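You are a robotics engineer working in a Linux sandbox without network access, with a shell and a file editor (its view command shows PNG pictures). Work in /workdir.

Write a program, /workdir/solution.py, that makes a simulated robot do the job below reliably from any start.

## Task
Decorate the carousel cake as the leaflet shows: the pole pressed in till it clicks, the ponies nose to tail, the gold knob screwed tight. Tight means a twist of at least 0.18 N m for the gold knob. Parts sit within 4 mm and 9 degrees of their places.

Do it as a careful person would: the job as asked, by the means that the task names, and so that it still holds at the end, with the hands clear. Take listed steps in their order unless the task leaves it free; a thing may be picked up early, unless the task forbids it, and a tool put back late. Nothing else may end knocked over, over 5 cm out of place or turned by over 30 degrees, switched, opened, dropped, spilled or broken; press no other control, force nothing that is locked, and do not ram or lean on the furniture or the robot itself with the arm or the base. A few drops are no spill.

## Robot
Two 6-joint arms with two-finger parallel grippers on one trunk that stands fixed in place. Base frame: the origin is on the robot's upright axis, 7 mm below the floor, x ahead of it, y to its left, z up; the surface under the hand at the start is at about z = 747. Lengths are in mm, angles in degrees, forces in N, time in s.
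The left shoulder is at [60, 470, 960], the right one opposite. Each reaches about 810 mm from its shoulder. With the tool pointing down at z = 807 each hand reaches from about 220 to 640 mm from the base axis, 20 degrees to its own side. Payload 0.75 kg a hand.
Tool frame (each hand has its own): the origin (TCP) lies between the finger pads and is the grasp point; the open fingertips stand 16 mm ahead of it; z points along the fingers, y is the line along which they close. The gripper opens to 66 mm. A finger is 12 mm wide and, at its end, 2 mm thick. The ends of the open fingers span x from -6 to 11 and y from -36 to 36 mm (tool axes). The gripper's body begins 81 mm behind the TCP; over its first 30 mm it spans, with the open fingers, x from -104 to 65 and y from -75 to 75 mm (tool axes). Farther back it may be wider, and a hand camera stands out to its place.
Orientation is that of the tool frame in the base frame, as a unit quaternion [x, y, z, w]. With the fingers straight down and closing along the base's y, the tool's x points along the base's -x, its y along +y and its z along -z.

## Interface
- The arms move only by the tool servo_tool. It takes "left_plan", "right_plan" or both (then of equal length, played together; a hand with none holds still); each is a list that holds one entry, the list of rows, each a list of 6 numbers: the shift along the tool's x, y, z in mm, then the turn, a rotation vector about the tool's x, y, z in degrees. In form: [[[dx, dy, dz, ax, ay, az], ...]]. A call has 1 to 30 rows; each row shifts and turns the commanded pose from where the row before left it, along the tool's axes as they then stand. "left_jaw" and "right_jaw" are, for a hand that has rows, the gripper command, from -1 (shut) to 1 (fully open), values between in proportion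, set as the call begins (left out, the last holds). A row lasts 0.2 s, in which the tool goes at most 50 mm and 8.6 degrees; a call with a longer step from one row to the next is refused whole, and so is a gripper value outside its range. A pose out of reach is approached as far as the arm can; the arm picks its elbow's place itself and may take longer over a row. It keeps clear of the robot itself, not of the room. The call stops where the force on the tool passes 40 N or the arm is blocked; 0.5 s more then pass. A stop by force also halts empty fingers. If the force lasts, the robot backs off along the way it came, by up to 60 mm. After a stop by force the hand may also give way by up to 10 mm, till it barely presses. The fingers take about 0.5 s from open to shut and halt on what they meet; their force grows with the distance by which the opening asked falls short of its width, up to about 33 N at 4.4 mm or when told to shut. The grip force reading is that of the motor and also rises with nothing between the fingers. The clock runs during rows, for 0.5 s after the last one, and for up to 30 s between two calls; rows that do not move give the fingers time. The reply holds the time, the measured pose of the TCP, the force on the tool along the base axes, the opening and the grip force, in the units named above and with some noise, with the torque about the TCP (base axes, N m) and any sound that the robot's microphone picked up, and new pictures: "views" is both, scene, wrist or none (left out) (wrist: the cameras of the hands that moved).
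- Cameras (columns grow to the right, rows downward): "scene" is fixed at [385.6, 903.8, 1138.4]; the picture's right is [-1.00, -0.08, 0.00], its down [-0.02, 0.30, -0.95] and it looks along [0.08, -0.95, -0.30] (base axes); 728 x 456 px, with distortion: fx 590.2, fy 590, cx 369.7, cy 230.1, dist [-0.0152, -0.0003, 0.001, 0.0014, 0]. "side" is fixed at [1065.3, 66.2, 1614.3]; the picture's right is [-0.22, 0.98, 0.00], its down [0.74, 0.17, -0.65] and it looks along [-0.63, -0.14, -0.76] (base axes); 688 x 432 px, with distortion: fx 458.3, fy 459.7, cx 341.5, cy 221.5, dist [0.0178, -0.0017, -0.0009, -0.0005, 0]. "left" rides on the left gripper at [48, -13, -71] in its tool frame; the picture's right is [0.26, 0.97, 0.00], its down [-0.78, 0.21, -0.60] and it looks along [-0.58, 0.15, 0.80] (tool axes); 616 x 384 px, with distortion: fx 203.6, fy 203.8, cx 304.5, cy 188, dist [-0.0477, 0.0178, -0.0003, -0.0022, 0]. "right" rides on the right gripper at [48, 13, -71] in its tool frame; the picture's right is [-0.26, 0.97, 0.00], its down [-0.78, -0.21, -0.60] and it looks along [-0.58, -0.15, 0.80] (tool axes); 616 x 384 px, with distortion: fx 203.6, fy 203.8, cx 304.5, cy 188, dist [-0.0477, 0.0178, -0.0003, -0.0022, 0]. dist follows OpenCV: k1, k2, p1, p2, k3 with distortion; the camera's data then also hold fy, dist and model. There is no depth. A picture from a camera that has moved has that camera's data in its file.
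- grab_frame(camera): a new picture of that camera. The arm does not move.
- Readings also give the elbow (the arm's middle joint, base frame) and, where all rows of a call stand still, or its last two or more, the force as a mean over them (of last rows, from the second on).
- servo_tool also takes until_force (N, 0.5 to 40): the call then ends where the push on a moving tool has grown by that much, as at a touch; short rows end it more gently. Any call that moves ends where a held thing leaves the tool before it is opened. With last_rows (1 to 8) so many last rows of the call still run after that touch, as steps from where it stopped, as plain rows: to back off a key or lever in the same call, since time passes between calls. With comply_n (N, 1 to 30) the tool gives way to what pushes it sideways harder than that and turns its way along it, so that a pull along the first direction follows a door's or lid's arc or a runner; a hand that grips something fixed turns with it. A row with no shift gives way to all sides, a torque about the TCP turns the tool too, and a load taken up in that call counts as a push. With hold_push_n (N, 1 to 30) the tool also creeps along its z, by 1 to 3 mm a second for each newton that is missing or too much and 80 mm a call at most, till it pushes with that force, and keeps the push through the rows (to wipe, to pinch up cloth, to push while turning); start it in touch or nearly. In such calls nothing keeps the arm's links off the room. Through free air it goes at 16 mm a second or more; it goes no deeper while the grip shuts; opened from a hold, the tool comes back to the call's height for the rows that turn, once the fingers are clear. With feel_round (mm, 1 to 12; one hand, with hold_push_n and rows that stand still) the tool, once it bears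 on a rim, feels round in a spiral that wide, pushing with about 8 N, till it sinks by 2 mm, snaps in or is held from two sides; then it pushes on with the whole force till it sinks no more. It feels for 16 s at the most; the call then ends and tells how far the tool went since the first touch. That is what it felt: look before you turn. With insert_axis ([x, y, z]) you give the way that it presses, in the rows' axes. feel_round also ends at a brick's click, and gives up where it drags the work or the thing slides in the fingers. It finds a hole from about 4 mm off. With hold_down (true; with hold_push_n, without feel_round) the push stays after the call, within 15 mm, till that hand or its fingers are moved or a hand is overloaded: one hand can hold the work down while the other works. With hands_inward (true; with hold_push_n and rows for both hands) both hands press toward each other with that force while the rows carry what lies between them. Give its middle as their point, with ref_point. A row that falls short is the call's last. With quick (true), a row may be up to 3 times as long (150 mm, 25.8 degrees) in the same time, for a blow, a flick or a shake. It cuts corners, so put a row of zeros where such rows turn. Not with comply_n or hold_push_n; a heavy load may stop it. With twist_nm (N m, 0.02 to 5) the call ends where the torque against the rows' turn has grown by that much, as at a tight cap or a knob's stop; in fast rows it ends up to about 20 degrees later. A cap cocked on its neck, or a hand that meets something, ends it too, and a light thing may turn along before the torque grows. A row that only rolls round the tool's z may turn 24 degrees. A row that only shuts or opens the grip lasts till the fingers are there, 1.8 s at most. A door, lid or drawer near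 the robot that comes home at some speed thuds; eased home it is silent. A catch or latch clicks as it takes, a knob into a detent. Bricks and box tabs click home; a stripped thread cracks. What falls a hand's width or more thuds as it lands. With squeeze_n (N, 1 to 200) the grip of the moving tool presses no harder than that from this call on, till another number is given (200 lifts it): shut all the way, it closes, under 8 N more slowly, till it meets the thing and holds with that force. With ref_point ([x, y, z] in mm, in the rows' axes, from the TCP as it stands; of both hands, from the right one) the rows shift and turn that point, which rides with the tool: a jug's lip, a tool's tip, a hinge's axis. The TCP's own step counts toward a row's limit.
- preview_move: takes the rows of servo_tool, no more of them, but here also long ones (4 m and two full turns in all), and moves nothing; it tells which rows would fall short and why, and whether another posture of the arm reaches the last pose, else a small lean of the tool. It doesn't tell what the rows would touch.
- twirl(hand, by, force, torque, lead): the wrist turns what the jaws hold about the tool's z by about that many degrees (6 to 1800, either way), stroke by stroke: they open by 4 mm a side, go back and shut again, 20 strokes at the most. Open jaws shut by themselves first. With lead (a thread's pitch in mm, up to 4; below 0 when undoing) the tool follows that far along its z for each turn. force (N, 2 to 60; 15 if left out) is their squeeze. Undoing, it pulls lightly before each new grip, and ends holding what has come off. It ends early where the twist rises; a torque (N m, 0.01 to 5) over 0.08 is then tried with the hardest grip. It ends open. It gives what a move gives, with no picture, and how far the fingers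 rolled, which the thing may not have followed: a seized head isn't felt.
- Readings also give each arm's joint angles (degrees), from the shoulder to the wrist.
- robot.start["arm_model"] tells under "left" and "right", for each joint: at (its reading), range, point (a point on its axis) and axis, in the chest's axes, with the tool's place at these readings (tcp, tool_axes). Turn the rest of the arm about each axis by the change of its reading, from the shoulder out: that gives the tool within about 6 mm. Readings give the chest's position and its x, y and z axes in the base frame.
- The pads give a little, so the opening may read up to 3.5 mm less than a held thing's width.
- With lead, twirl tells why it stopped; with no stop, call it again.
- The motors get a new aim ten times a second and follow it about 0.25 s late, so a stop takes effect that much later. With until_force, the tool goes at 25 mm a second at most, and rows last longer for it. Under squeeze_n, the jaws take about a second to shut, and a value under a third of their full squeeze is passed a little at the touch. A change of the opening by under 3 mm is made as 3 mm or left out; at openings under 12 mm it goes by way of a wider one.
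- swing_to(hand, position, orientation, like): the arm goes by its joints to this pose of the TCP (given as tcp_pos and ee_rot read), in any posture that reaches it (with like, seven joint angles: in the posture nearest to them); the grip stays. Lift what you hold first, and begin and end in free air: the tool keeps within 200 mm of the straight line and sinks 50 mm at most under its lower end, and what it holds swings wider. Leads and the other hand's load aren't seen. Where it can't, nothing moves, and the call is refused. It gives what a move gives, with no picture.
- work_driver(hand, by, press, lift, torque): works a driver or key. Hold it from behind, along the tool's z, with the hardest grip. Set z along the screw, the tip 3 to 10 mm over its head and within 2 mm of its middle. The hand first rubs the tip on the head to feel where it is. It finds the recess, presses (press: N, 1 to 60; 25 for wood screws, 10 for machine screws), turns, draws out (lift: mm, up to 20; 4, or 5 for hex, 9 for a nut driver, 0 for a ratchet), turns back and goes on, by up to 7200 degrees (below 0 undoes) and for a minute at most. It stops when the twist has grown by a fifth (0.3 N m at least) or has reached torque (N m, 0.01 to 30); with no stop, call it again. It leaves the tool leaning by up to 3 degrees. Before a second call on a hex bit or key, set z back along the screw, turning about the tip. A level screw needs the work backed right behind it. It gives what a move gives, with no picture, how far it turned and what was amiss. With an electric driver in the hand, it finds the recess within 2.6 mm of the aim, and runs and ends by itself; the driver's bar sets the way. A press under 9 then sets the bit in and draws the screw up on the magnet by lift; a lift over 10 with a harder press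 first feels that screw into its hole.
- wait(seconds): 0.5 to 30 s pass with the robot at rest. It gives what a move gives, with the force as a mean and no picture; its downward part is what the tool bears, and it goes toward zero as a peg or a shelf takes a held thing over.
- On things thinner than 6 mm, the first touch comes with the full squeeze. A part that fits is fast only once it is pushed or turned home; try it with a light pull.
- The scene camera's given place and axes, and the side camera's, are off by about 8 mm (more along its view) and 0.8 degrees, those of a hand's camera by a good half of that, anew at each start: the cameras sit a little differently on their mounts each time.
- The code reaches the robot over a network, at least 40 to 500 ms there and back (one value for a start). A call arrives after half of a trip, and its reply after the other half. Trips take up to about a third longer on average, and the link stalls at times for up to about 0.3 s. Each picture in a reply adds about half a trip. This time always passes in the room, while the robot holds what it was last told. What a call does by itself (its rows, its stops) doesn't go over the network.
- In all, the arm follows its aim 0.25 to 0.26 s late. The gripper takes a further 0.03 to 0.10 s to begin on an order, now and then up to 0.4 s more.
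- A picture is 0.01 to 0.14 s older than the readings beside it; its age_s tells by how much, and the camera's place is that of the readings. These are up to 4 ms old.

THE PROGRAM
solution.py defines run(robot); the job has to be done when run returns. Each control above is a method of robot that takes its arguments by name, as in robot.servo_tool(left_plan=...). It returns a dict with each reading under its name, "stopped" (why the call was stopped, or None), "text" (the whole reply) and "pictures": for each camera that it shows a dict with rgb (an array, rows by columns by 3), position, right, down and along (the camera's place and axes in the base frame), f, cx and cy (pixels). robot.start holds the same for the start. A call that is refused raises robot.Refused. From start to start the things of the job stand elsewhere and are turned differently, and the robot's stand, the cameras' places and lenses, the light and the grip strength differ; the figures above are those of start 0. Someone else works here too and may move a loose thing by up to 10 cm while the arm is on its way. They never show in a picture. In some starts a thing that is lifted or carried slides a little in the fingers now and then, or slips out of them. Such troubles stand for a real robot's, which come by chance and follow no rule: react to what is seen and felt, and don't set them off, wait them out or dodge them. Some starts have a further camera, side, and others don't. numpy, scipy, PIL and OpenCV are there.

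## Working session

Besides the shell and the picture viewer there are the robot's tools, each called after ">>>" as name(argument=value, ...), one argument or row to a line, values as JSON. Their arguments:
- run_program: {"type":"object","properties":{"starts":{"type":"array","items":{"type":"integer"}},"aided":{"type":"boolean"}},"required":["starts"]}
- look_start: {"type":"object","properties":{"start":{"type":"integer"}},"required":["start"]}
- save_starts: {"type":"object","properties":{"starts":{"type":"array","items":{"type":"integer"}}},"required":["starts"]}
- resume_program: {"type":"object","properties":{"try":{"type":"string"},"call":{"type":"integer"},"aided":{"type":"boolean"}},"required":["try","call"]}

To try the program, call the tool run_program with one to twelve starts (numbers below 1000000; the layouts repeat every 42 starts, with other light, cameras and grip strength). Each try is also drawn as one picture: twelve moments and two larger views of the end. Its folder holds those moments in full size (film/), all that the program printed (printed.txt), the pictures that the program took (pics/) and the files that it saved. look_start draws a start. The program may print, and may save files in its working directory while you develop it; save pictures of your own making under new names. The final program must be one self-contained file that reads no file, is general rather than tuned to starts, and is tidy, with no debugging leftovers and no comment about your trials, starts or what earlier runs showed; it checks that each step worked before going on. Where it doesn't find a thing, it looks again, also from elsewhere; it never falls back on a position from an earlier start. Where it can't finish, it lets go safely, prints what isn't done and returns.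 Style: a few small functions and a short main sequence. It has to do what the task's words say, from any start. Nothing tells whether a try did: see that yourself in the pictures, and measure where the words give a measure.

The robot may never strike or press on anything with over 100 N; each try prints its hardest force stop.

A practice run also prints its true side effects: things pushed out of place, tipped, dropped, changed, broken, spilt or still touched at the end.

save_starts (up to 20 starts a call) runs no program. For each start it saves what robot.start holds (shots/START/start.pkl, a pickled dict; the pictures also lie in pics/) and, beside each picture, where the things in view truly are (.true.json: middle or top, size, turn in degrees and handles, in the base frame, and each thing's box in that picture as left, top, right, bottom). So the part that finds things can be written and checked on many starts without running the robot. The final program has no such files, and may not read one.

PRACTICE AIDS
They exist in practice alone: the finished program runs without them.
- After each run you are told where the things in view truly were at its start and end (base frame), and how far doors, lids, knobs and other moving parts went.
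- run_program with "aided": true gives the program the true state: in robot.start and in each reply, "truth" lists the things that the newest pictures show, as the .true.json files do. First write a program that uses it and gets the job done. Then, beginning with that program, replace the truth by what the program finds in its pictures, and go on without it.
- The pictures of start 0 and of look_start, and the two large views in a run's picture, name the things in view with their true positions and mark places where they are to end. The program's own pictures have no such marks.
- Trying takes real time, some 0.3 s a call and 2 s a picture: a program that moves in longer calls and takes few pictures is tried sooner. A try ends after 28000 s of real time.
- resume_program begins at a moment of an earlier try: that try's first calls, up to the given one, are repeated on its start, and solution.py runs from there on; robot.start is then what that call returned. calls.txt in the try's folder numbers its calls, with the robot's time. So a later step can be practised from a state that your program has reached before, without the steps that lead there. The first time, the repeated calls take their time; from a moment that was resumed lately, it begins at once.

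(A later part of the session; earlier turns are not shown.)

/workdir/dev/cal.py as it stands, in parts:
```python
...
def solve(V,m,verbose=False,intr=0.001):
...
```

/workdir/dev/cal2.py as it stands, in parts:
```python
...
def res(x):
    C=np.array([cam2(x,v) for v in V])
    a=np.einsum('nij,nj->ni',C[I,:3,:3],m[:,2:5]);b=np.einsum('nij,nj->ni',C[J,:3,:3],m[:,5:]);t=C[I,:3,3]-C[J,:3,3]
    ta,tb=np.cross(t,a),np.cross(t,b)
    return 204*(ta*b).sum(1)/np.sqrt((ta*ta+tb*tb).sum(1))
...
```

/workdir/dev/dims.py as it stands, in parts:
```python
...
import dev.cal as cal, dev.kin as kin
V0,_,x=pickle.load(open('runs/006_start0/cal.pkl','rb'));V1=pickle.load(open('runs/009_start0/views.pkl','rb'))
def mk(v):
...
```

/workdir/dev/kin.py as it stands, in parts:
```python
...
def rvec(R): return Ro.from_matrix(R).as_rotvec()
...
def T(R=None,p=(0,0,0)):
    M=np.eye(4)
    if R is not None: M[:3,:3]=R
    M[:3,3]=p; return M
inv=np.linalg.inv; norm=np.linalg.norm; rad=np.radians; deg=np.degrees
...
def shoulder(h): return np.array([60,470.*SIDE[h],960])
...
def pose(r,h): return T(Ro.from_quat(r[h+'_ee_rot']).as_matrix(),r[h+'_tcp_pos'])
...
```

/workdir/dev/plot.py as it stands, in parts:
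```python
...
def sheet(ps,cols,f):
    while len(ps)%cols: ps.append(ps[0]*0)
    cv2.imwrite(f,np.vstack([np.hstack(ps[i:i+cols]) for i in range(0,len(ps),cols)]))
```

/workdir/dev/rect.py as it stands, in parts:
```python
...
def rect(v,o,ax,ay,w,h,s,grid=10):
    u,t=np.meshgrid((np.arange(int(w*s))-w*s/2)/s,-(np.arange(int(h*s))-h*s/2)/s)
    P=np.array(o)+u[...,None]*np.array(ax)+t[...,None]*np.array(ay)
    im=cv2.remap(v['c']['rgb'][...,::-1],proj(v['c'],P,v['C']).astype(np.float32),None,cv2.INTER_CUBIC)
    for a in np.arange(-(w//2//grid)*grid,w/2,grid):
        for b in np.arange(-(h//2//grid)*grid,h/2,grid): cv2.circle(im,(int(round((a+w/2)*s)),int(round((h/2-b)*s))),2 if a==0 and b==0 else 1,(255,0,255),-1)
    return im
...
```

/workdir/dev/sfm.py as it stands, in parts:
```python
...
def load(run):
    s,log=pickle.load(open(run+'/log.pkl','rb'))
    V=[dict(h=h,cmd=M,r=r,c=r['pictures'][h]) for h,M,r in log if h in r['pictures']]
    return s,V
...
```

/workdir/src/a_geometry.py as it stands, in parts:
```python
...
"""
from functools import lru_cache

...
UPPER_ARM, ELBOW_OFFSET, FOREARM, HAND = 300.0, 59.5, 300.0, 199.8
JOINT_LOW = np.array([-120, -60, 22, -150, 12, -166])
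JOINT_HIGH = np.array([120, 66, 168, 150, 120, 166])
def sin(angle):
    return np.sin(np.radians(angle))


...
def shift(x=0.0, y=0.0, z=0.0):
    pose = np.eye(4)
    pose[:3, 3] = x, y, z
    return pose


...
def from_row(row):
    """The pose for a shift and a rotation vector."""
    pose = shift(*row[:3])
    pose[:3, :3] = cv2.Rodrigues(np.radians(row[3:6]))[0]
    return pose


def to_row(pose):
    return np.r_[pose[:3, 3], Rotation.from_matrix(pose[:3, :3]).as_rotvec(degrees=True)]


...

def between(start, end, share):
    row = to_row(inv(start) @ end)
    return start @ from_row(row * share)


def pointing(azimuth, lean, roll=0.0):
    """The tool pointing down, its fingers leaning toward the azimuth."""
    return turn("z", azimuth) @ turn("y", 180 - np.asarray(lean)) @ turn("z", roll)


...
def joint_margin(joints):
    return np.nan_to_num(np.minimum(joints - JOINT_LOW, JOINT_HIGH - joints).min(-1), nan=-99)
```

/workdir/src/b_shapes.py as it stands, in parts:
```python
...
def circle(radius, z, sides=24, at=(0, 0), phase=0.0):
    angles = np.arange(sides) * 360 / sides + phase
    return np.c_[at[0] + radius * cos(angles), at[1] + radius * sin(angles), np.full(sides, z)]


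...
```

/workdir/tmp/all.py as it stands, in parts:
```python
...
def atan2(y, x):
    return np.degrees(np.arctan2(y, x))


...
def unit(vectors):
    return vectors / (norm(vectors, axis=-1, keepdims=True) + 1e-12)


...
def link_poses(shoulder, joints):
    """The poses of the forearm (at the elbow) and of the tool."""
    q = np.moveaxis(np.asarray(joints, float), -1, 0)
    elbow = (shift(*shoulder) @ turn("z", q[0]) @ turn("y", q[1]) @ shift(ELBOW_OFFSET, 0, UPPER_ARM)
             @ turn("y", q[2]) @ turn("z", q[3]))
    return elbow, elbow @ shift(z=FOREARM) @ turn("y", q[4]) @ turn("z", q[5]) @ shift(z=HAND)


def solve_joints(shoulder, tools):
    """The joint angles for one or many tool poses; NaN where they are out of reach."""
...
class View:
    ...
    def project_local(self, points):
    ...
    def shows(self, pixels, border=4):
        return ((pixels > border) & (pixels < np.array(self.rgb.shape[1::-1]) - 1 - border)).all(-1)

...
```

View /workdir/tmp/a.png

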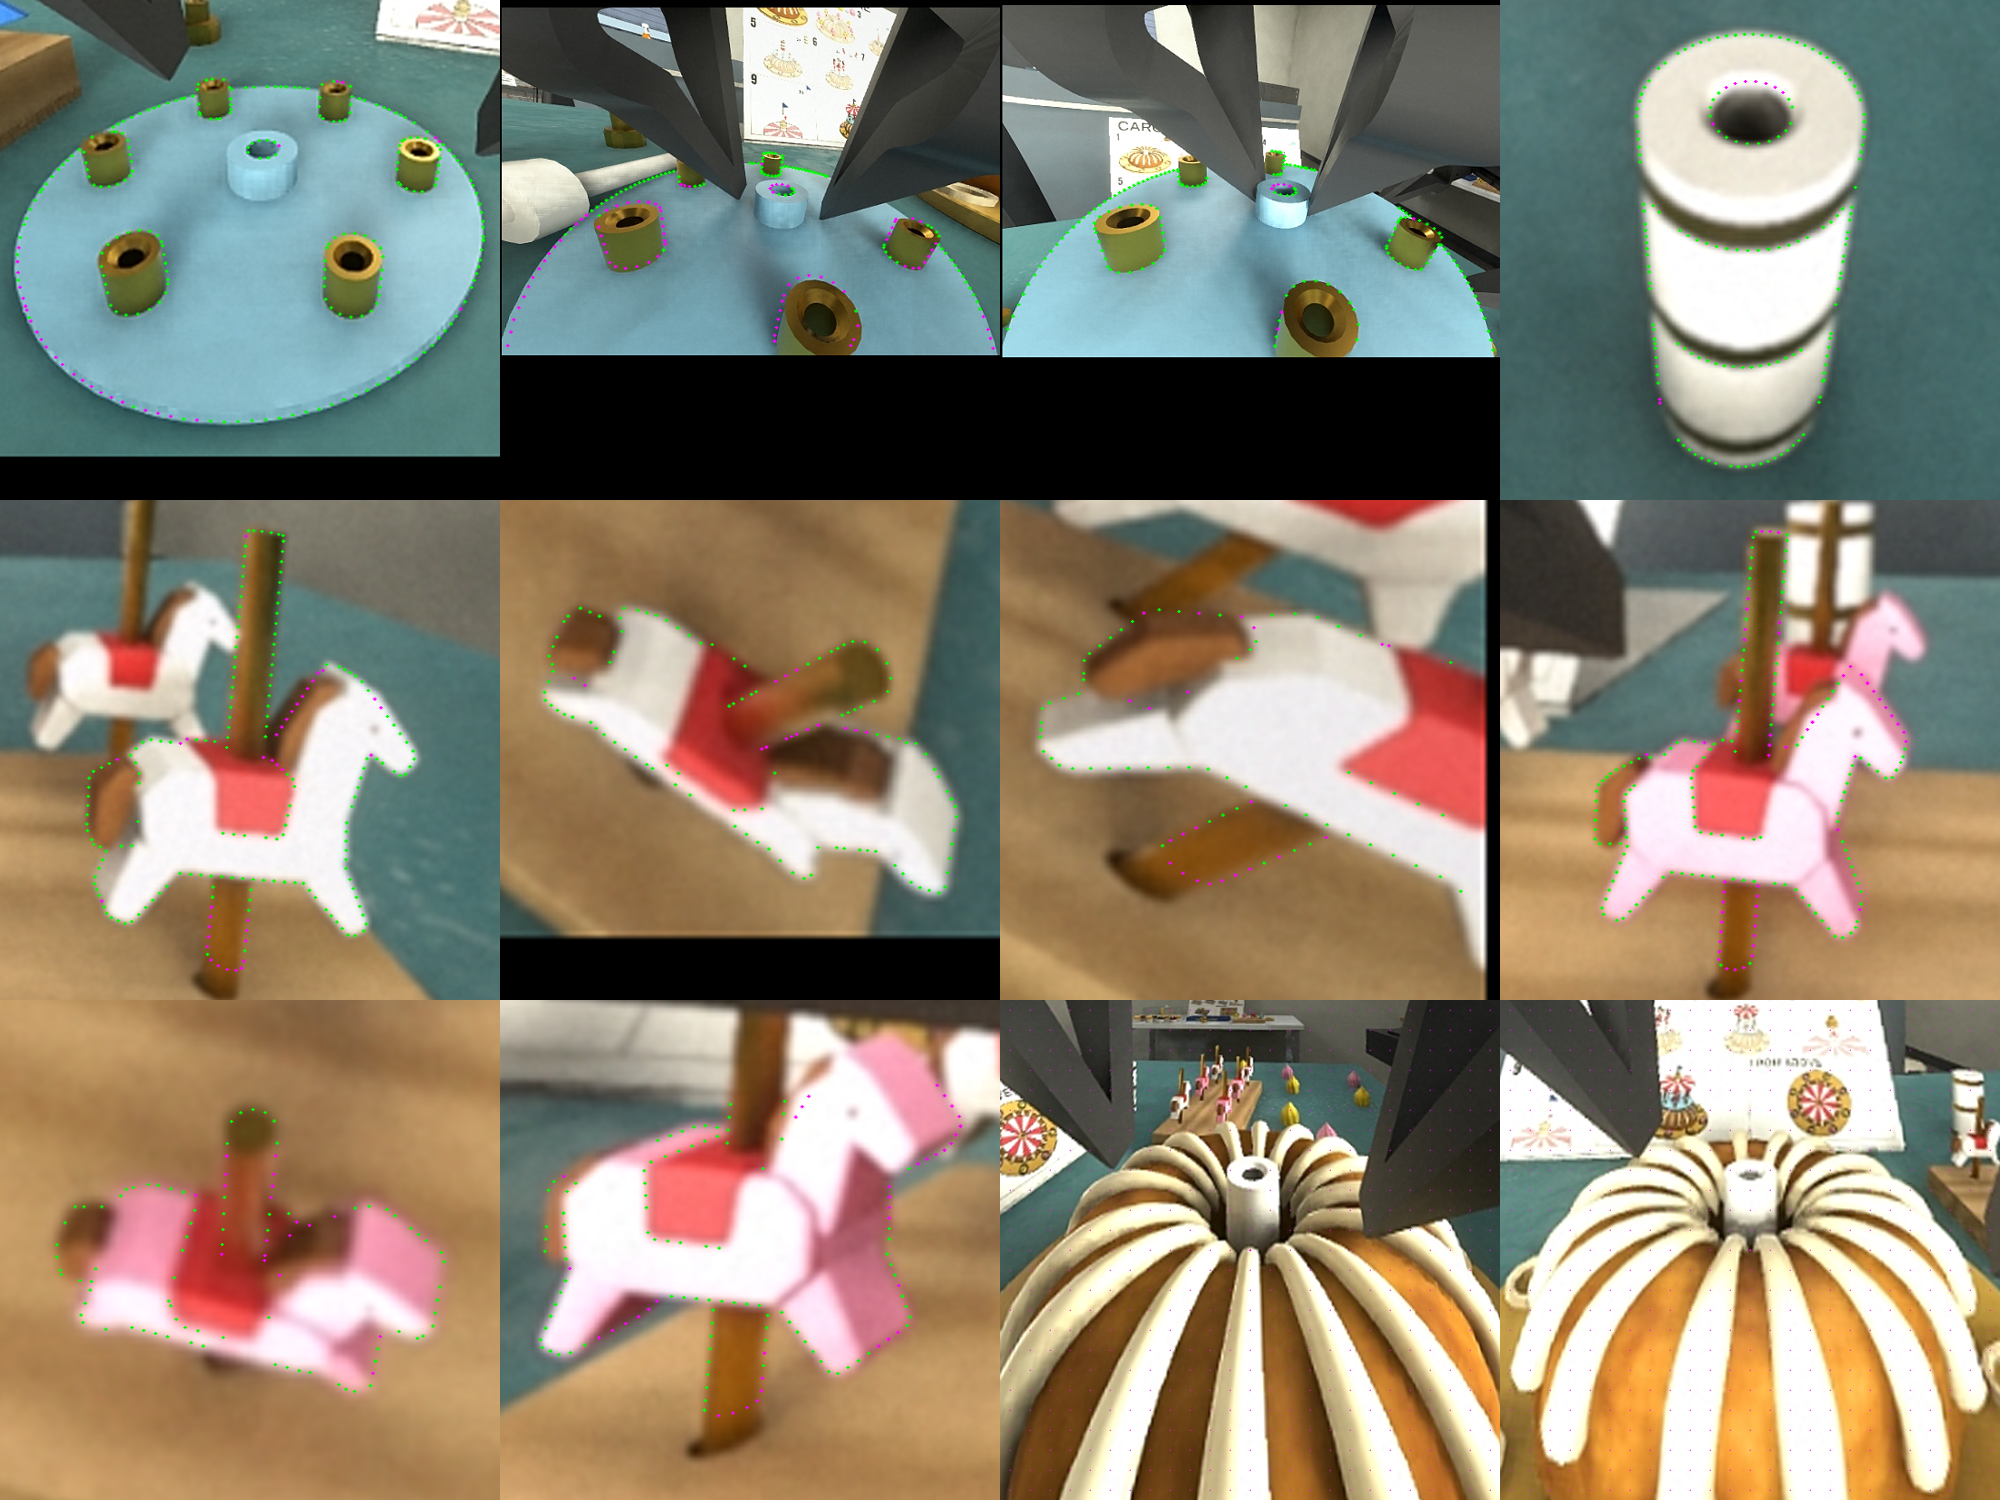

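```bash
cd /workdir && cat > dev/dims3.py <<'E'
import sys;sys.path.insert(0,'.')
from dev.dims import *
import dev.rect as rc
_,m,_=pickle.load(open('runs/006_start0/cal.pkl','rb'))
C=np.array([v['C'] for v in V0]);I,J=m[:,:2].T.astype(int)
a=np.einsum('nij,nj->ni',C[I,:3,:3],m[:,2:5]);b=np.einsum('nij,nj->ni',C[J,:3,:3],m[:,5:]);t=C[J,:3,3]-C[I,:3,3];n=np.cross(a,b)
s=(np.cross(t,b)*n).sum(1)/(n*n).sum(1);P=C[I,:3,3]+a*s[:,None];ok=(abs((t*unit(n)).sum(1))<.6)&(norm(n,axis=1)>.2)&(s>0);P=P[ok]
im=np.full((600,900,3),255,np.uint8);Q=P-[468,8,748];r=norm(Q[:,:2],axis=1)
for k in range(0,150,10): cv2.line(im,(k*6,0),(k*6,600),(200,200,200));cv2.line(im,(0,580-k*6),(900,580-k*6),(200,200,200));cv2.putText(im,str(k),(k*6,595),0,.4,0);cv2.putText(im,str(k),(0,580-k*6),0,.4,0)
for x,z in zip(r,Q[:,2]):
    if x<150 and abs(z)<150: cv2.circle(im,(int(x*6),int(580-z*6)),1,(0,0,200),-1)
L=P[(P[:,0]>680)&(P[:,0]<900)&(P[:,2]>770)&(abs(P[:,1])<200)]
for th in (50,10,4,2,1):
    c=L.mean(0);nn=np.linalg.svd(L-c,full_matrices=False)[2][2];L=L[abs((L-c)@nn)<th]
nn*=np.sign(nn[2]);print(c,nn,np.degrees(np.arcsin(nn[2])),atan2(-nn[1],-nn[0]))
ax=unit(np.cross(UP,nn));ay=np.cross(nn,ax);o=c+ay*(748-c[2])/ay[2];o=o+ax*((np.array([468,8,748])-o)@ax);print(o,norm(o[:2]-[468,8]))
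sheet([im]+[rc.rect(V0[i],o+ay*150,ax,ay,600,400,1.5,20) for i in (0,31,15)],2,'tmp/a.png')
E
python dev/dims3.py
```

```text
[717.83 -10.25 821.63] [-0.86  0.13  0.5 ] 29.918573658042504 -8.506123375980637
[673.13 -22.68 748.  ] 207.40991664624306
```

View /workdir/tmp/a.png

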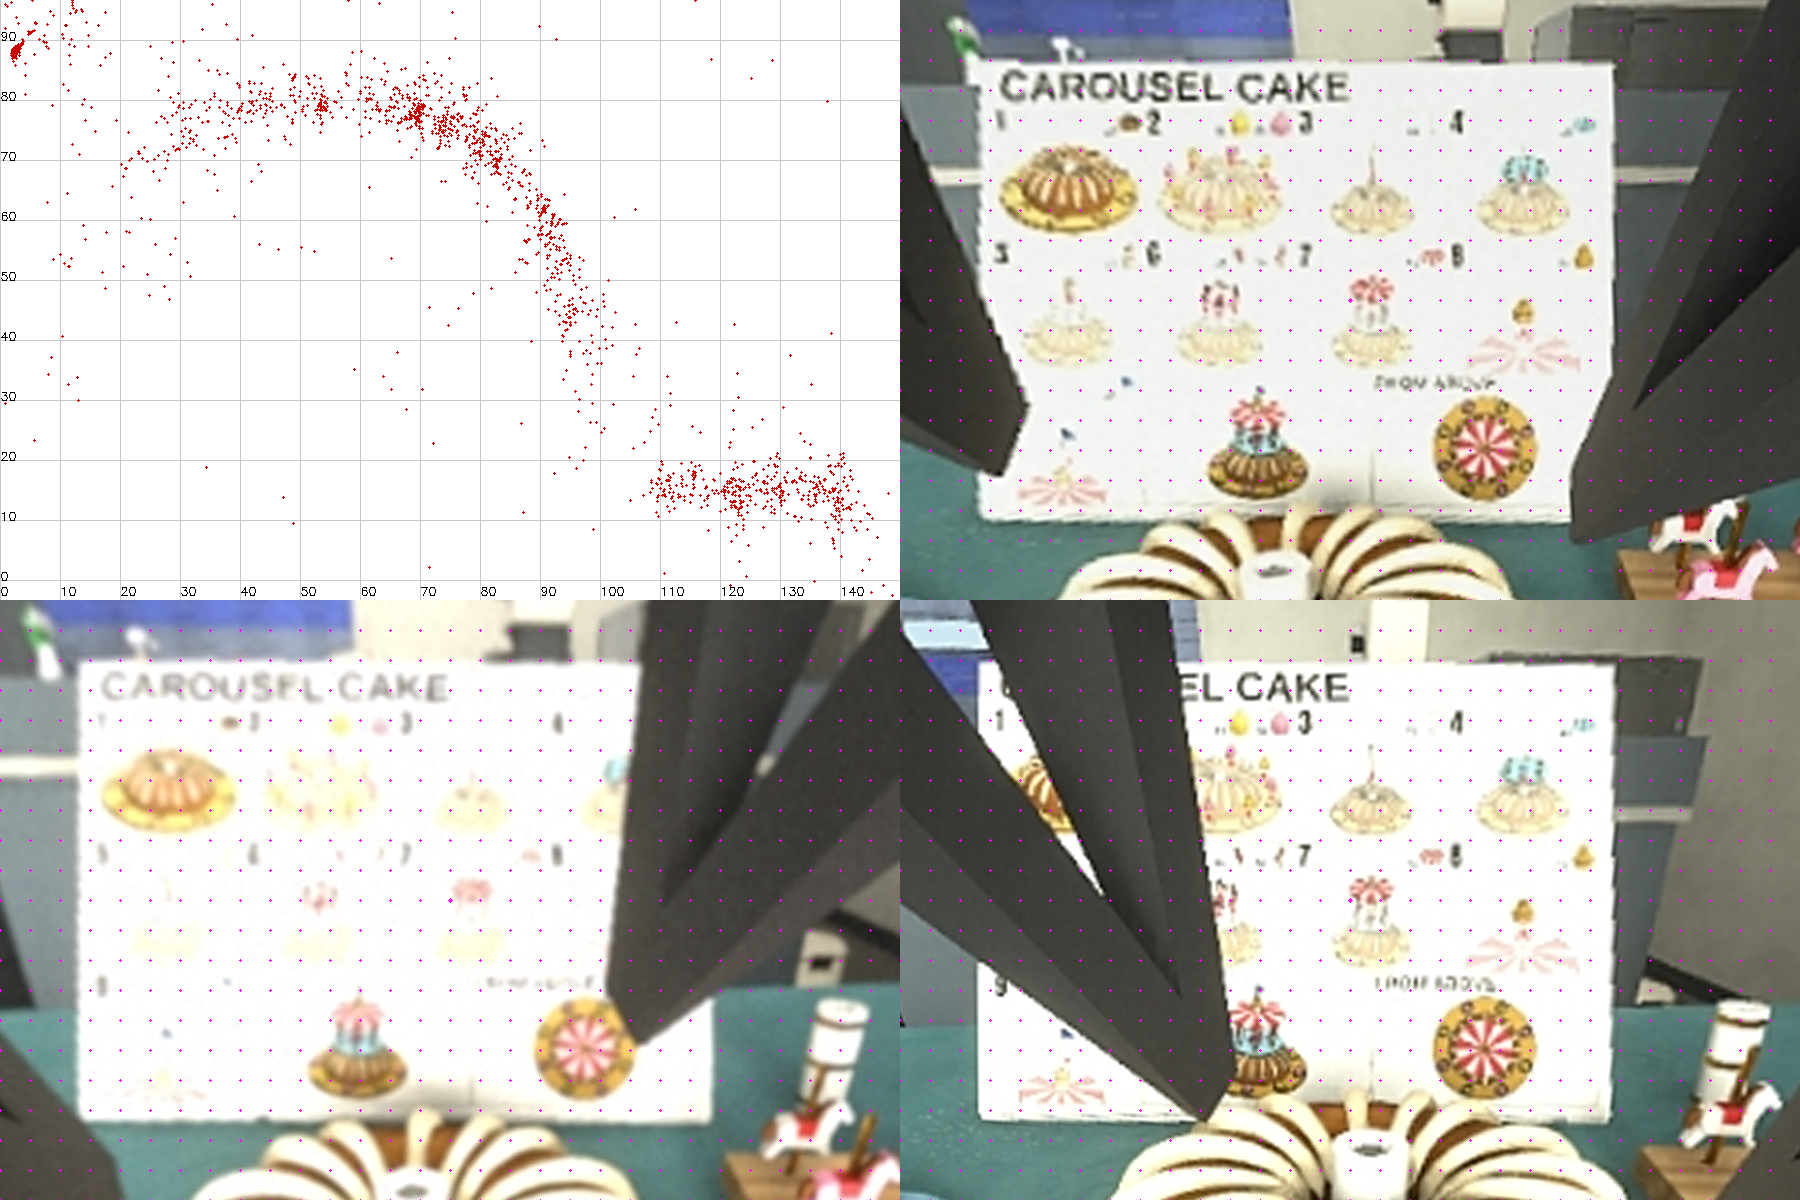

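```bash
cd /workdir && cat dev/e3.py; ls runs/007_start0 runs/008_start0; cat > dev/stiff.py <<'E'
import sys;sys.path.insert(0,'.')
from dev.lib import *
import dev.kin as kin
def jac(sh,q):
    M=link_poses(sh,q)[1];J=[]
    for e in np.eye(6):
        N=link_poses(sh,q+e*.01)[1];J.append(np.r_[(N-M)[:3,3]/1000,kin.rvec(N[:3,:3]@M[:3,:3].T)]/np.radians(.01))
    return np.array(J)
s,log=pickle.load(open('runs/006_start0/log.pkl','rb'))
ps=[]
for hh in ('left','right'):
  sh=kin.shoulder(hh);D=[]
  for h,M,r in log:
    if h!=hh: continue
    q=solve_joints(sh,kin.pose(r,h));c=solve_joints(sh,M);tau=jac(sh,q)@np.r_[r[h+'_force'],r[h+'_wrist_torque']]
    D.append(np.r_[q,c-q,tau,r[h+'_force']])
  D=np.array(D);print(np.c_[np.r_[np.zeros((1,6)),np.diff(D[:,:6],axis=0)].round(),D[:,6:]])
print(log[3][2]['text'])
E
python dev/stiff.py
```

```text
def run(robot):
    s=robot.start
    cur={h:pose(s,h) for h in SIDE}
    log=[]
    def go(Ms,tag,**kw):
        rows={h:rows_between(cur[h],Ms[h],30,7) for h in SIDE};n=max(map(len,rows.values()))
        r=robot.servo_tool(**{h+'_plan':[rows[h]+[[0]*6]*(n-len(rows[h]))] for h in SIDE},**kw)
        cur.update(Ms); log.append((tag,Ms,r)); return r
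    M={h:T(tool(0,35),(640,470*SIDE[h],1010)) for h in SIDE}; go(M,'start')
    q={h:ik(h,M[h]) for h in SIDE}
    seq=list(range(30))+list(range(30,-10,-1))
    for k in seq:
        go({'left':fk('left',q['left']+rad(0.03*k)*np.array([1,0,0,0,0,0])),'right':fk('right',q['right']+rad(0.03*k)*np.array([1,-2,2,2,2,2]))},'j')
    for k in seq:
        go({'left':T(None,(0.5*k,0,0))@M['left'],'right':T(None,(0,0.4*k,0))@M['right']},'c')
    pickle.dump((s,log),open('log.pkl','wb'))
runs/007_start0:
calls.txt
film
film.png
log.pkl
pics
printed.txt
solution.py

runs/008_start0:
calls.txt
film
film.png
log.pkl
pics
printed.txt
solution.py
[[   0.      0.      0.      0.      0.      0.     -0.21    0.56    0.57    0.19   -0.28   -0.67   -0.42   -1.81   -1.78    0.43   -0.53    0.1     0.8    -3.3
     3.8 ]
 [  37.     -5.    -11.    -43.     12.    129.     -0.11    1.09   -1.77    0.51    0.82    0.03   -0.31    2.04    4.57    0.12    3.05   -0.12  -12.      9.2
    -5.9 ]
 [  13.     -5.     30.    -32.    -26.     46.     -0.08   -0.53    0.37    0.31   -0.52   -0.07    0.49   -0.54   -2.25   -0.43   -1.28   -0.07    6.4    -3.7
     1.1 ]
 [ -24.     -2.     -2.     35.     -9.    -77.     -0.09    0.6    -0.76    0.26    0.18   -0.57   -0.02    1.48    3.95    0.17    2.15    0.13   -7.      8.7
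    -2.7 ]
 [   5.     15.    -36.      1.     39.     19.     -0.06    0.09    0.02    0.4    -0.4     0.17   -0.2     1.92    4.37   -0.11    3.26   -0.14  -12.3    11.2
    -4.6 ]
 [   0.    -19.     43.     -5.    -39.     -5.     -0.37   -0.9     0.42    0.33   -0.14   -0.44    0.48   -0.05   -3.26    0.15   -2.07    0.12    9.     -7.6
    -0.2 ]
 [  11.    -15.     20.    -19.    -12.     28.      0.04   -0.33    0.1     0.62   -0.26   -0.21    0.36   -0.07   -2.88   -0.35   -1.54   -0.07    7.7    -5.6
     0.4 ]
 [   1.     34.    -42.     -8.     21.     28.      0.06    0.31   -0.62    0.41   -0.07    0.14   -1.65    1.2     3.76    0.35    2.49   -0.14  -11.7     6.3
    -1.  ]
 [  -5.      0.      1.     12.     -4.    -18.     -0.18   -1.19    0.58    0.56   -0.43   -0.65    1.01   -0.13   -3.36   -0.14   -2.51    0.09   11.4    -8.
    -1.4 ]
 [   1.      1.     -8.      4.     14.     13.      0.03    0.14   -0.56    0.84    0.03   -0.11   -1.51    1.04    3.08   -0.23    2.13   -0.14  -10.1     5.
    -1.  ]
 [  -9.     14.    -39.     18.     34.    -63.     -0.4    -0.59    1.42    0.36   -0.93   -0.33    0.51    2.37    4.02    0.14    3.91    0.14  -13.6    15.1
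    -4.6 ]
 [  14.    -20.     45.    -31.    -35.     71.      0.06   -1.1     0.47    0.22   -0.21    0.17    0.87    0.51   -2.56   -0.25   -2.4    -0.1    10.3    -7.
    -1.2 ]
 [   8.     -5.     12.     -6.     -2.     13.     -0.13   -1.01    0.16    0.49    0.02   -0.26    1.8     0.2    -3.34   -0.28   -2.73   -0.06   12.9    -4.8
    -1.  ]
 [ -10.    -22.     33.     -3.    -29.    -22.     -0.34   -0.69    0.57    0.54   -0.34   -0.74    1.01    0.08   -2.72   -0.23   -1.53    0.08    8.4    -4.2
    -0.5 ]
 [  -6.     48.    -86.     32.     54.     -5.     -0.33    0.07    0.2     0.46   -0.25    0.47   -0.25    2.48    4.52    0.05    4.29   -0.07  -16.7    14.
    -3.6 ]
 [ -27.    -29.     61.     38.    -46.   -131.     -0.15   -0.43    0.44    0.09   -0.07   -0.68   -0.52    0.31   -0.87    0.07   -0.78    0.11    1.5    -3.7
    -1.  ]
 [  21.     28.    -60.    -36.     43.    107.      0.05   -0.44    0.98    0.21   -0.62    0.2    -0.57    0.61    1.76   -0.12    1.95   -0.12   -7.1     5.8
    -0.5 ]
 [   9.     -8.     25.    -21.    -24.     21.      0.08   -1.79    1.27    0.33   -0.6     0.4     1.39    0.23   -3.01   -0.06   -3.02   -0.09   13.     -9.4
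    -1.5 ]
 [   1.    -12.      4.     13.     13.     -8.     -0.03   -1.42    0.69    0.49   -0.13   -0.82    0.51    0.04   -3.05   -0.09   -2.85    0.1    11.5    -8.2
     0.5 ]
 [ -27.    -31.     50.     33.    -33.   -101.     -0.39   -0.32    0.03    0.33    0.55   -0.75   -0.35    0.31   -2.53    0.26   -1.77    0.11    4.9    -8.
    -0.6 ]
 [  23.      2.      0.    -32.    -11.     65.     -0.04    0.7    -0.96    0.71   -0.17   -0.19   -0.78    0.25    2.79   -0.1     1.68   -0.07   -7.5     4.5
    -0.5 ]
 [  -0.     13.    -15.     -6.     11.     20.     -0.62    0.77   -1.      0.48   -0.18   -0.48   -0.05    0.57    3.08    0.3     1.71   -0.06   -7.1     6.7
    -1.1 ]
 [  14.     12.     -3.     21.      2.    -57.      0.08    0.21   -0.43    1.27   -0.05   -1.3     0.17    0.94    3.66    0.14    2.1     0.15   -9.8     5.3
     0.4 ]
 [ -10.      1.     12.     41.    -18.    -64.     -0.14    0.45    0.28    1.14    0.4    -1.     -0.26   -2.01   -1.94    0.35   -0.4     0.06    2.1    -1.7
     3.6 ]
 [   2.    -20.     18.    -44.     17.     67.      0.09   -0.59    0.37    0.73    0.21   -0.06   -0.12   -0.2    -2.85   -0.14   -1.76   -0.1     6.6    -5.2
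    -2.3 ]
 [  -4.    -11.     12.     58.     -9.    -87.     -0.54   -0.21    0.46    1.07    0.82   -0.68    0.21   -0.02   -2.01    0.58   -0.73    0.03    6.9    -1.6
    -0.8 ]
 [  19.     -4.     -6.    -21.    -19.     52.     -0.22   -0.8    -0.42    2.99    0.39   -2.21   -0.33    1.95    1.94   -0.3     0.5    -0.07   -0.6    -1.
    -4.4 ]
 [   7.     22.    -46.    -36.     57.     37.     -0.27    0.12   -0.95    1.23    0.4    -0.29   -0.34    1.      3.47   -0.16    2.08   -0.1   -10.6     1.2
    -3.5 ]
 [   2.     21.    -34.     -0.     13.      2.     -0.25   -0.08   -0.51    1.2    -0.01   -0.12    0.2     2.09    4.58    0.05    3.53   -0.15  -17.6     3.1
    -5.6 ]
 [  -2.     22.    -26.      0.      2.     -2.     -0.5    -1.43    3.16    1.32   -1.58   -0.59   -0.17   -2.22   -1.23   -0.08   -0.15    0.08    0.8    -0.3
     3.8 ]
 [  -0.      4.     13.     -1.    -16.     10.     -0.02   -0.84    1.6     1.3    -1.47    0.24   -0.54    1.15    2.86   -0.16    2.83   -0.1   -13.7     1.8
     1.6 ]
 [  -8.    -71.     66.     -0.      1.    -12.     -1.18   -0.56    0.24    1.32    0.05   -1.57    0.08   -0.15   -2.83    0.04   -1.92    0.11    8.5    -2.5
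     2.7 ]]
[[   0.      0.      0.      0.      0.      0.      0.16   -0.31   -0.25    0.21    0.13    0.31   -1.83    1.09    3.66    0.36    2.68   -0.06   -3.1   -13.4
    -1.9 ]
 [ -24.     14.    -29.     31.     20.    -42.      0.21   -0.75    1.07    0.44   -0.75   -0.29   -0.24    2.54    4.72   -0.08    3.98    0.09  -13.2   -15.5
    -4.1 ]
 [ -11.    -20.     24.     10.     -9.    -89.     -0.18   -1.33    0.42    0.39    0.08   -0.28   -0.1    -0.65   -3.9     0.15   -3.24    0.06   11.6    10.4
     2.6 ]
 [   1.     -2.      7.      0.     -5.      1.      0.09   -1.4     0.66    0.45   -0.49    0.02   -0.5    -0.44   -3.7    -0.09   -2.84   -0.1    11.5     9.1
     1.9 ]
 [ -16.     11.     -7.     24.     -3.    -35.      0.01    0.16   -0.55    0.35   -0.13   -0.3     0.66    0.6     2.44   -0.4     2.03    0.1    -8.6    -4.4
    -0.6 ]
 [  12.     -2.      9.    -11.    -14.     24.     -0.05   -1.39    0.39    0.24   -0.2     0.19   -0.55   -0.01   -3.4     0.32   -2.65   -0.02   11.7     9.
    -1.  ]
 [  23.     10.    -16.    -35.     11.    116.      0.09    0.08   -0.6     0.34   -0.01    0.24   -1.2     1.66    4.39    0.03    3.34   -0.1    -8.4   -15.2
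    -1.1 ]
 [ -19.      3.    -27.     24.     26.   -115.     -0.17   -1.44    2.24    0.49   -1.07   -0.61   -0.54   -1.45   -1.94   -0.11   -1.67    0.1     6.9     5.3
     3.4 ]
 [   6.     10.     -2.     -6.     -7.     22.     -0.01   -0.55    0.73    0.39   -0.73    0.17    0.42    1.77    3.6     0.09    3.94   -0.08  -14.1   -14.3
    -1.5 ]
 [   3.    -28.     47.     -5.    -27.     38.      0.22   -1.38    0.29    0.34   -0.41    0.11   -0.13   -0.47   -3.83   -0.12   -2.77   -0.12   10.3    10.8
     0.5 ]
 [  -3.     20.    -51.      2.     44.    -58.     -0.28   -2.21    4.2     0.52   -2.44   -0.35   -0.15    1.46    2.61   -0.01    2.91    0.11  -10.4   -10.7
    -4.2 ]
 [  -2.     -9.     29.      7.    -29.     18.     -0.19   -1.87    1.17    0.29   -0.71    0.12    0.35   -0.86   -3.64    0.21   -3.27   -0.1    10.9    11.8
     1.2 ]
 [  22.    -20.     35.    -30.    -23.     88.     -0.06   -1.19    0.48    0.53   -0.51    0.16    1.1     0.63   -2.87   -0.03   -2.42   -0.06    5.     11.6
    -1.2 ]
 [ -32.      9.     -8.     53.      6.   -126.      0.      0.31   -0.58    0.7     0.07   -0.59    1.84    0.6     3.25   -0.19    2.27    0.04  -11.     -5.2
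    -0.9 ]
 [  15.      3.     -6.    -24.     -2.     50.      0.16    0.27   -0.75   -0.02    0.23    0.63   -0.11    1.07    3.67   -0.21    2.46   -0.05   -8.    -10.1
    -1.4 ]
 [   3.     -4.     22.     -7.    -35.     25.      0.36   -1.27    0.37    0.22   -0.44    0.48    0.2     0.88   -2.46   -0.13   -1.45   -0.16    7.3     9.1
    -2.9 ]
 [  -4.     -9.      0.      5.     19.    -11.     -0.06   -0.81   -1.07    0.69    0.66   -0.69    0.21    2.23    0.27    0.04   -0.57    0.04    2.7     3.8
    -4.8 ]
 [  -6.     -1.    -14.     -0.     24.     -6.     -0.27   -0.59   -1.04    0.37    0.38   -0.52    0.25    2.35    2.09    0.09    0.5     0.13   -1.9    -0.7
    -5.1 ]
 [  10.      9.      7.     -8.    -25.     23.      0.18    0.16    0.39    0.5    -0.32    0.31    0.2    -1.56   -1.28    0.03   -0.32   -0.04    0.6     1.1
     3.  ]
 [   3.      7.    -23.     -2.     31.     18.      0.16   -0.06   -0.45    0.45    0.02    0.17   -0.15    1.14    3.13    0.09    2.16   -0.07   -6.6    -9.1
    -2.1 ]
 [ -23.     11.    -20.     31.      9.    -95.     -0.      0.12   -0.36    0.49   -0.09   -0.5     1.69    1.39    4.06   -0.18    3.88    0.07  -17.     -9.9
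    -2.7 ]
 [  29.     -7.     15.    -40.     -6.    134.      0.11   -0.13   -0.28    0.45   -0.24    0.     -0.38    1.18    4.03    0.33    3.12   -0.07   -8.6   -13.8
    -1.8 ]
 [ -36.    -17.     38.     12.    -24.    -56.      0.08   -0.85   -0.03    0.      0.04   -0.38   -0.31   -0.36   -2.84   -0.09   -1.7     0.06    8.8     3.3
    -0.3 ]
 [  16.     -1.     34.    -99.    -16.    135.      0.32    0.53    0.5    -0.63    0.18    0.85    0.64   -1.85   -1.66   -0.46    0.1    -0.04    0.9     1.8
     4.2 ]
 [ -18.     36.    -89.     88.     35.    -95.     -0.13    0.47   -1.57    0.21    0.59   -0.82   -0.68    1.66    4.22    0.05    3.88    0.05  -18.9    -7.5
     0.7 ]
 [   4.    -36.     52.      6.    -14.    -15.      0.08   -1.1     0.37   -0.02   -0.3    -0.44   -0.18    0.1    -3.18   -0.17   -2.15    0.08   10.9     4.8
    -1.2 ]
 [  10.      2.     20.      3.    -24.    -21.      0.18   -0.16    1.02    0.17   -0.5    -0.33   -0.39   -1.68   -0.92   -0.01   -0.01    0.11    0.3    -0.6
     4.3 ]]
t: 10.2
left_tcp_pos: [392.0, 73.3, 941.5]
left_ee_rot: [0.565, 0.804, -0.064, 0.173]
left_force: [-7.0, 8.7, -2.7]
left_mean force: [-6.92, 8.24, -1.76]
left_wrist_torque: [-0.08, -0.1, -0.13]
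left_grip_width: 65.9
left_grip_force: 0.0
left_joint angles: [49.2, 20.4, 0.0, 87.7, 2.9, 50.9, -22.4]
left_elbow: [165.1, 349.0, 1221.1]
right_tcp_pos: [303.6, -287.8, 1113.0]
right_ee_rot: [-0.002, 1.0, -0.005, -0.008]
right_force: [1.9, 1.2, 2.4]
right_mean force: [2.17, 1.3, 2.06]
right_wrist_torque: [-0.01, 0.11, 0.04]
right_grip_width: 65.9
right_grip_force: 0.0
right_joint angles: [36.7, -9.0, 0.0, 90.0, 0.1, 100.2, 36.6]
right_elbow: [70.0, -462.9, 1266.0]
left joints allow a turn about the tool's z of: [150.0, -190.0]
chest position: [-0.1, -0.1, 960.0]
chest axes: [[1.0, 0.0, 0.0], [0.0, 1.0, 0.0], [0.0, 0.0, 1.0]]
```

```bash
cd /workdir && python - <<'E'
import re
s=open('src/a_geometry.py').read()
s=s.replace("JOINT_LOW = np.array([-120, -60, 22, -150, 12, -166])","JOINT_LOW = np.array([-120, -60, 26, -150, 12, -166])")
s=s.replace('''def between(start, end, share):
    row = to_row(inv(start) @ end)
    return start @ from_row(row * share)
''','''def between(start, end, share):
    return start @ from_row(to_row(inv(start) @ end) * share)


def camera_pose(picture):
    pose = shift(*picture["position"])
    pose[:3, :3] = Rotation.from_matrix(np.c_[picture["right"], picture["down"], picture["along"]]).as_matrix()
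    return pose
''')
open('src/a_geometry.py','w').write(s)
E
cat > src/d_arm.py <<'E'


# ---------------------------------------------------------------- one arm

JOINT_PLAY = np.array([0.18, 0.65, 0.38, 0.1, 0.1, 0.1])
LEAST_STEP = np.array([0.03, 0.08, 0.07, 0.12, 0.12, 0.3])
# How far off the camera's mount (6), the joints' zeros (6) and the sag of shoulder and elbow (2) may be.
FAULT_SPREAD = np.array([5, 5, 5, 0.6, 0.6, 0.6, 1, 1, 1, 3, 3, 3, 0.3, 0.3])


class Trouble(Exception):
    """A step did not work."""


def joint_error(faults, joints):
    forearm = sin(joints[..., 1] + joints[..., 2])
    error = np.zeros_like(joints) + faults[6:12]
    error[..., 1] += faults[12] * (sin(joints[..., 1] + 11) + 0.6 * forearm - 1.2)
    error[..., 2] += faults[13] * (forearm - 1)
    return error


class Arm:
    """Moves one arm in true joint angles, allowing for the faults of its readings and the play in its joints."""

    def __init__(self, robot, name, side):
        self.robot, self.name, self.side = robot, name, side
        self.shoulder = np.array([60.0, 470.0 * side, 960.0])
        self.faults, self.lead = np.zeros(14), np.zeros(6)
        self.held, self.grip, self.cast, self.heard = None, None, np.zeros(3), ""
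        self.note(robot.start)
        self.mount = inv(self.tool_at(self.reading)) @ camera_pose(robot.start["pictures"][name])

    def note(self, reply):
        pose = shift(*reply[f"{self.name}_tcp_pos"])
        pose[:3, :3] = Rotation.from_quat(reply[f"{self.name}_ee_rot"]).as_matrix()
        self.read_pose(pose)
        self.opening, self.reply = reply[f"{self.name}_grip_width"], reply

    def read_pose(self, pose):
        self.reading = solve_joints(self.shoulder, within_reach(self.shoulder, pose, 605.5))

    def tool_at(self, joints):
        return link_poses(self.shoulder, joints)[1]

    def camera_at(self, reading, faults):
        return self.tool_at(reading + joint_error(faults, reading)) @ self.mount @ from_row(faults)

    @property
    def joints(self):
        return self.reading + joint_error(self.faults, self.reading)

    @property
    def tool(self):
        return self.tool_at(self.joints)

    def send(self, rows, **options):
        for first in range(0, len(rows), 30):
            plan = [np.round(rows[first:first + 30], 4).tolist()]
            self.note(self.robot.servo_tool(**{f"{self.name}_plan": plan}, **options))
            if self.reply["stopped"]:
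                self.lead = np.zeros(6)
                return False
        return True

    def follow(self, path, touching=False, **options):
        """Go through these joint angles, the command leading each joint by its play. False if it was stopped."""
        path = np.vstack([self.reading, path - joint_error(self.faults, np.array(path))])
        commands, lead = [self.reading + self.lead], np.clip(self.lead, -JOINT_PLAY, JOINT_PLAY)
        for joints, step in zip(path[1:], np.diff(path, axis=0)):
            lead = np.where(abs(step) > LEAST_STEP, JOINT_PLAY * np.sign(step), lead)
            commands += self.stretch(commands[-1], joints + lead)
        return self.command(commands, touching, **options)

    def command(self, commands, touching, **options):
        poses = self.tool_at(commands)
        if not self.send([to_row(inv(a) @ b) for a, b in zip(poses, poses[1:])], **options):
            return False
        self.lead = commands[-1] - self.reading
        if not touching:
            self.lead = np.clip(self.lead, -JOINT_PLAY, JOINT_PLAY)
        return True

    def stretch(self, start, end, length=48.0, angle=8.3):
        """Even steps of the joints, in none of which the tool goes or turns farther than that."""
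        poses = self.tool_at(np.linspace(start, end, 9))
        rows = np.array([to_row(inv(a) @ b) for a, b in zip(poses, poses[1:])])
        steps = 8 * max(norm(rows[:, :3], axis=1).max() / length, norm(rows[:, 3:], axis=1).max() / angle)
        return list(np.linspace(start, end, int(steps) + 2)[1:])

    def sweep(self, waypoints, **options):
        """Go by the joints from waypoint to waypoint, slowing down at each."""
        path = [self.joints]
        for joints in waypoints:
            path += self.stretch(path[-1], joints, 38, 7)
            path.insert(-1, 0.25 * path[-2] + 0.75 * joints)
        return self.follow(path[1:], **options)

    def glide(self, goal, step=15.0, **options):
        """Take the tool straight to a pose."""
        row = to_row(inv(self.tool) @ goal)
        shares = np.linspace(0, 1, int(max(norm(row[:3]), 2.5 * norm(row[3:])) / step) + 2)[1:]
        poses = [within_reach(self.shoulder, between(self.tool, goal, share), 603) for share in shares]
        return self.follow(solve_joints(self.shoulder, np.array(poses)), **options)

    def jaw(self, opening):
        return {f"{self.name}_jaw": float(np.clip(opening / 33 - 1, -1, 1))}

    def snap(self):
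        picture = self.robot.grab_frame(camera=self.name)["pictures"][self.name]
        self.read_pose(camera_pose(picture) @ inv(self.mount))
        return picture
E
cat >> src/a_geometry.py <<'E'


def within_reach(shoulder, tool, reach):
    """The pose, drawn level toward the shoulder as far as the wrist needs to lie within that distance."""
    wrist = tool[:3, 3] - HAND * tool[:3, 2] - shoulder
    excess = norm(wrist[:2]) - np.sqrt(max(reach ** 2 - wrist[2] ** 2, 0))
    return shift(*-max(excess, 0) * unit(wrist[:2])) @ tool
E
cat > src/e_calibrate.py <<'E'


# ---------------------------------------------------------------- calibration

def features(view):
    """The directions (camera axes) and descriptors of the small features in a view."""
    def ray(pixels):
        flat = (pixels - [340, 240]) / 600
        square = (flat ** 2).sum(-1, keepdims=True)
        return np.concatenate([2 * flat, 1 - square], -1) / (1 + square)

    source = view.project_local(ray(np.dstack(np.meshgrid(np.arange(680.0), np.arange(480.0)))))
    grey = cv2.remap(cv2.cvtColor(view.rgb, cv2.COLOR_RGB2GRAY), source.astype(np.float32), None, cv2.INTER_CUBIC,
                     borderMode=cv2.BORDER_REPLICATE)
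    sift = cv2.SIFT_create(2000, contrastThreshold=0.012, enable_precise_upscale=True)
    spots, looks = sift.detectAndCompute(grey, view.shows(source).astype(np.uint8))
    small = np.array([spot.size < 9 for spot in spots])
    return ray(np.array([spot.pt for spot in spots]))[small], np.sqrt(looks / looks.sum(1)[:, None])[small]


def match_features(views):
    """Rows of two view numbers and the two directions in which they show the same feature of the room."""
    found, rows = [features(view) for view in views], []
    for (i, (rays, looks)), (j, (other_rays, other_looks)) in combinations(enumerate(found), 2):
        similar = looks @ other_looks.T
        each, partner = np.arange(len(looks)), similar.argmax(1)
        mutual, best = similar.argmax(0)[partner] == each, similar[each, partner]
        similar[each, partner] = 0
        on_hand = norm(rays - other_rays[partner], axis=1) < 0.02
        good = mutual & (1 - best < 0.6 * (1 - similar.max(1))) & ~on_hand
        rows.append(np.c_[np.full((good.sum(), 2), [i, j]), rays[good], other_rays[partner[good]]])
    return np.concatenate(rows)


def calibrate(arms, readings, views):
    """Find the arms' faults that make the lines of sight to each feature meet."""
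    matches = match_features(views)
    first, second = matches[:, :2].T.astype(int)

    def misses(faults):
        cameras = np.concatenate([arm.camera_at(np.array(readings[arm]), share)
                                  for arm, share in zip(arms, np.split(faults, 2))])
        one = np.einsum("nij,nj->ni", cameras[first, :3, :3], matches[:, 2:5])
        two = np.einsum("nij,nj->ni", cameras[second, :3, :3], matches[:, 5:])
        base = cameras[first, :3, 3] - cameras[second, :3, 3]
        across, other = np.cross(base, one), np.cross(base, two)
        return views[0].focus[0] * (across * two).sum(1) / np.sqrt((across ** 2 + other ** 2).sum(1))

    faults, spread = np.zeros(28), np.tile(FAULT_SPREAD, 2)
    for scale in (10, 8, 6, 4, 3, 2, 1.5, 1, 0.7, 0.5, 0.4) + (0.3,) * 6:
        miss = misses(faults)
        slopes = np.transpose([(misses(faults + 1e-4 * axis) - miss) / 1e-4 for axis in np.eye(28)])
        weight = 1 / (scale + miss ** 2 / (4 * scale)) ** 2
        matrix = slopes.T @ (slopes * weight[:, None]) + np.diag(spread ** -2.0)
        faults -= np.linalg.solve(matrix, slopes.T @ (weight * miss) + faults / spread ** 2)
    for arm, share in zip(arms, np.split(faults, 2)):
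        arm.faults = share
    return miss, inv(matrix)
E
sed -i 's/^from functools import lru_cache/from functools import cached_property, lru_cache\nfrom itertools import combinations/' src/a_geometry.py
cat > dev/t1.py <<'E'
import sys;sys.path.insert(0,'.')
from dev.lib import *
S=[(330,120,1000,-35,25),(400,-20,1040,5,12),(470,150,1010,-105,10),(500,230,1010,65,12),(540,420,1000,5,12),(470,520,1000,-80,25),(330,440,1000,0,0),(300,330,1130,-25,45)]
for x,y,z,a,l in S:
    q=solve_joints(np.array([60,470,960.]),shift(x,y,z)@pointing(a,l));print(q,joint_margin(q))
import pickle
for i in range(0,30,3):
    s=pickle.load(open(f'shots/{i}/start.pkl','rb'));print(s['left_tcp_pos'],s['right_tcp_pos'])
E
python dev/t1.py
```

```text
[-56.34   2.43 102.28  11.2   52.36 -26.39] 40.355468816099815
[-58.83    nan    nan    nan    nan    nan] -99.0
[-34.36  31.75  53.87  -9.43  91.03  70.19] 27.86734057388366
[-33.31  31.16  55.11  11.93  95.37 -97.37] 24.628330217531925
[ -6.97  16.84  79.75   2.6   71.68 -12.53] 48.324484915715345
[ 18.61  12.5   88.83 -24.88  83.34 102.57] 36.660324710310576
[ -6.34 -15.18 117.76   0.    77.43  -6.34] 42.57433847354068
[-35.65 -42.35 122.86   9.14  55.33 -12.8 ] 17.651177274717703
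[282.8, 59.9, 1060.3] [303.6, -287.7, 1113.0]
[282.0, 65.1, 1053.8] [353.7, -221.5, 1043.8]
[349.9, 44.5, 1010.0] [383.0, -331.3, 1006.0]
[288.1, -15.1, 1037.3] [330.5, -479.1, 993.7]
[349.5, 42.1, 981.2] [356.1, -218.4, 1029.4]
[348.6, 51.8, 983.4] [435.5, -403.4, 1028.4]
[352.7, -6.4, 980.7] [344.1, -305.6, 1054.7]
[344.9, 72.1, 981.4] [376.0, -353.8, 1054.3]
[350.3, 38.1, 1002.9] [353.4, -222.4, 1061.8]
[350.7, 33.9, 975.7] [378.0, -437.5, 1081.2]
```

```bash
cd /workdir && cat > build.sh <<'E'
#!/bin/bash
# build.sh [extra files]: solution.py = src/*.py + extras
cd /workdir; cat $(LC_ALL=C ls src/*.py) "$@" > solution.py; python -m py_compile solution.py && wc -l solution.py
E
chmod +x build.sh; cat > dev/e5.py <<'E'

import pickle,time
np.set_printoptions(precision=2,suppress=True,linewidth=170)
HOME=np.array([0,-25,115,0,75,0.])
SURVEY=[(350,80,1020,5,15),(330,180,1000,-35,25),(470,210,1010,-105,10),(500,290,1010,65,12),(540,460,1000,5,12),(470,560,1000,-80,25),(290,420,1010,0,0),(300,390,1130,-25,45)]
def run(robot):
    t0=time.time()
    arms=[Arm(robot,'left',1),Arm(robot,'right',-1)]
    arms[1].sweep([HOME]);readings={a:[] for a in arms};pics=[]
    for arm in arms:
        for x,y,z,az,lean in SURVEY:
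            M=shift(x,arm.side*y-60,z)@pointing(arm.side*az,lean);q=solve_joints(arm.shoulder,M)
            arm.sweep([q]);a=arm.tool[:3,3];pics.append(arm.snap());readings[arm].append(arm.reading)
            print(arm.name,q-arm.joints,(M-arm.tool)[:3,3],arm.tool[:3,3]-a)
        arm.sweep([HOME])
    pickle.dump((robot.start,pics),open('survey.pkl','wb'))
    print('survey',time.time()-t0,arm.reply['t'])
    log=[]
    for arm in arms:
      for r,z,az,lean in [(450,1030,0,10),(620,1030,-20,25),(700,1030,-30,42)]:
        M=shift(60+r*cos(45),arm.side*(470-r*sin(45)),z)@pointing(arm.side*az,lean);q=solve_joints(arm.shoulder,M)
        arm.sweep([q]);print(arm.name,q)
        for d in [(0,0,-25),(0,0,-25),(0,0,-25),(0,0,-25),(2,2,-30),(2,2,-33),(2,2,-36),(-1,4,-40),(-1,4,-43),(-1,4,-46),(1,1,-46),(1,1,-46),(1,1,-46),(1,1,-46),(0,0,0)]:
            G=shift(*d)@M;b=arm.reading;arm.glide(G);print('  ',d,(G-arm.tool)[:3,3],solve_joints(arm.shoulder,G)-arm.joints,arm.reading-b,arm.reply[arm.name+'_force'],arm.reply['stopped'] or '')
      arm.sweep([HOME])
    print('end',time.time()-t0,arm.reply['t'])
E
./build.sh dev/e5.py
```

```text
591 solution.py
```

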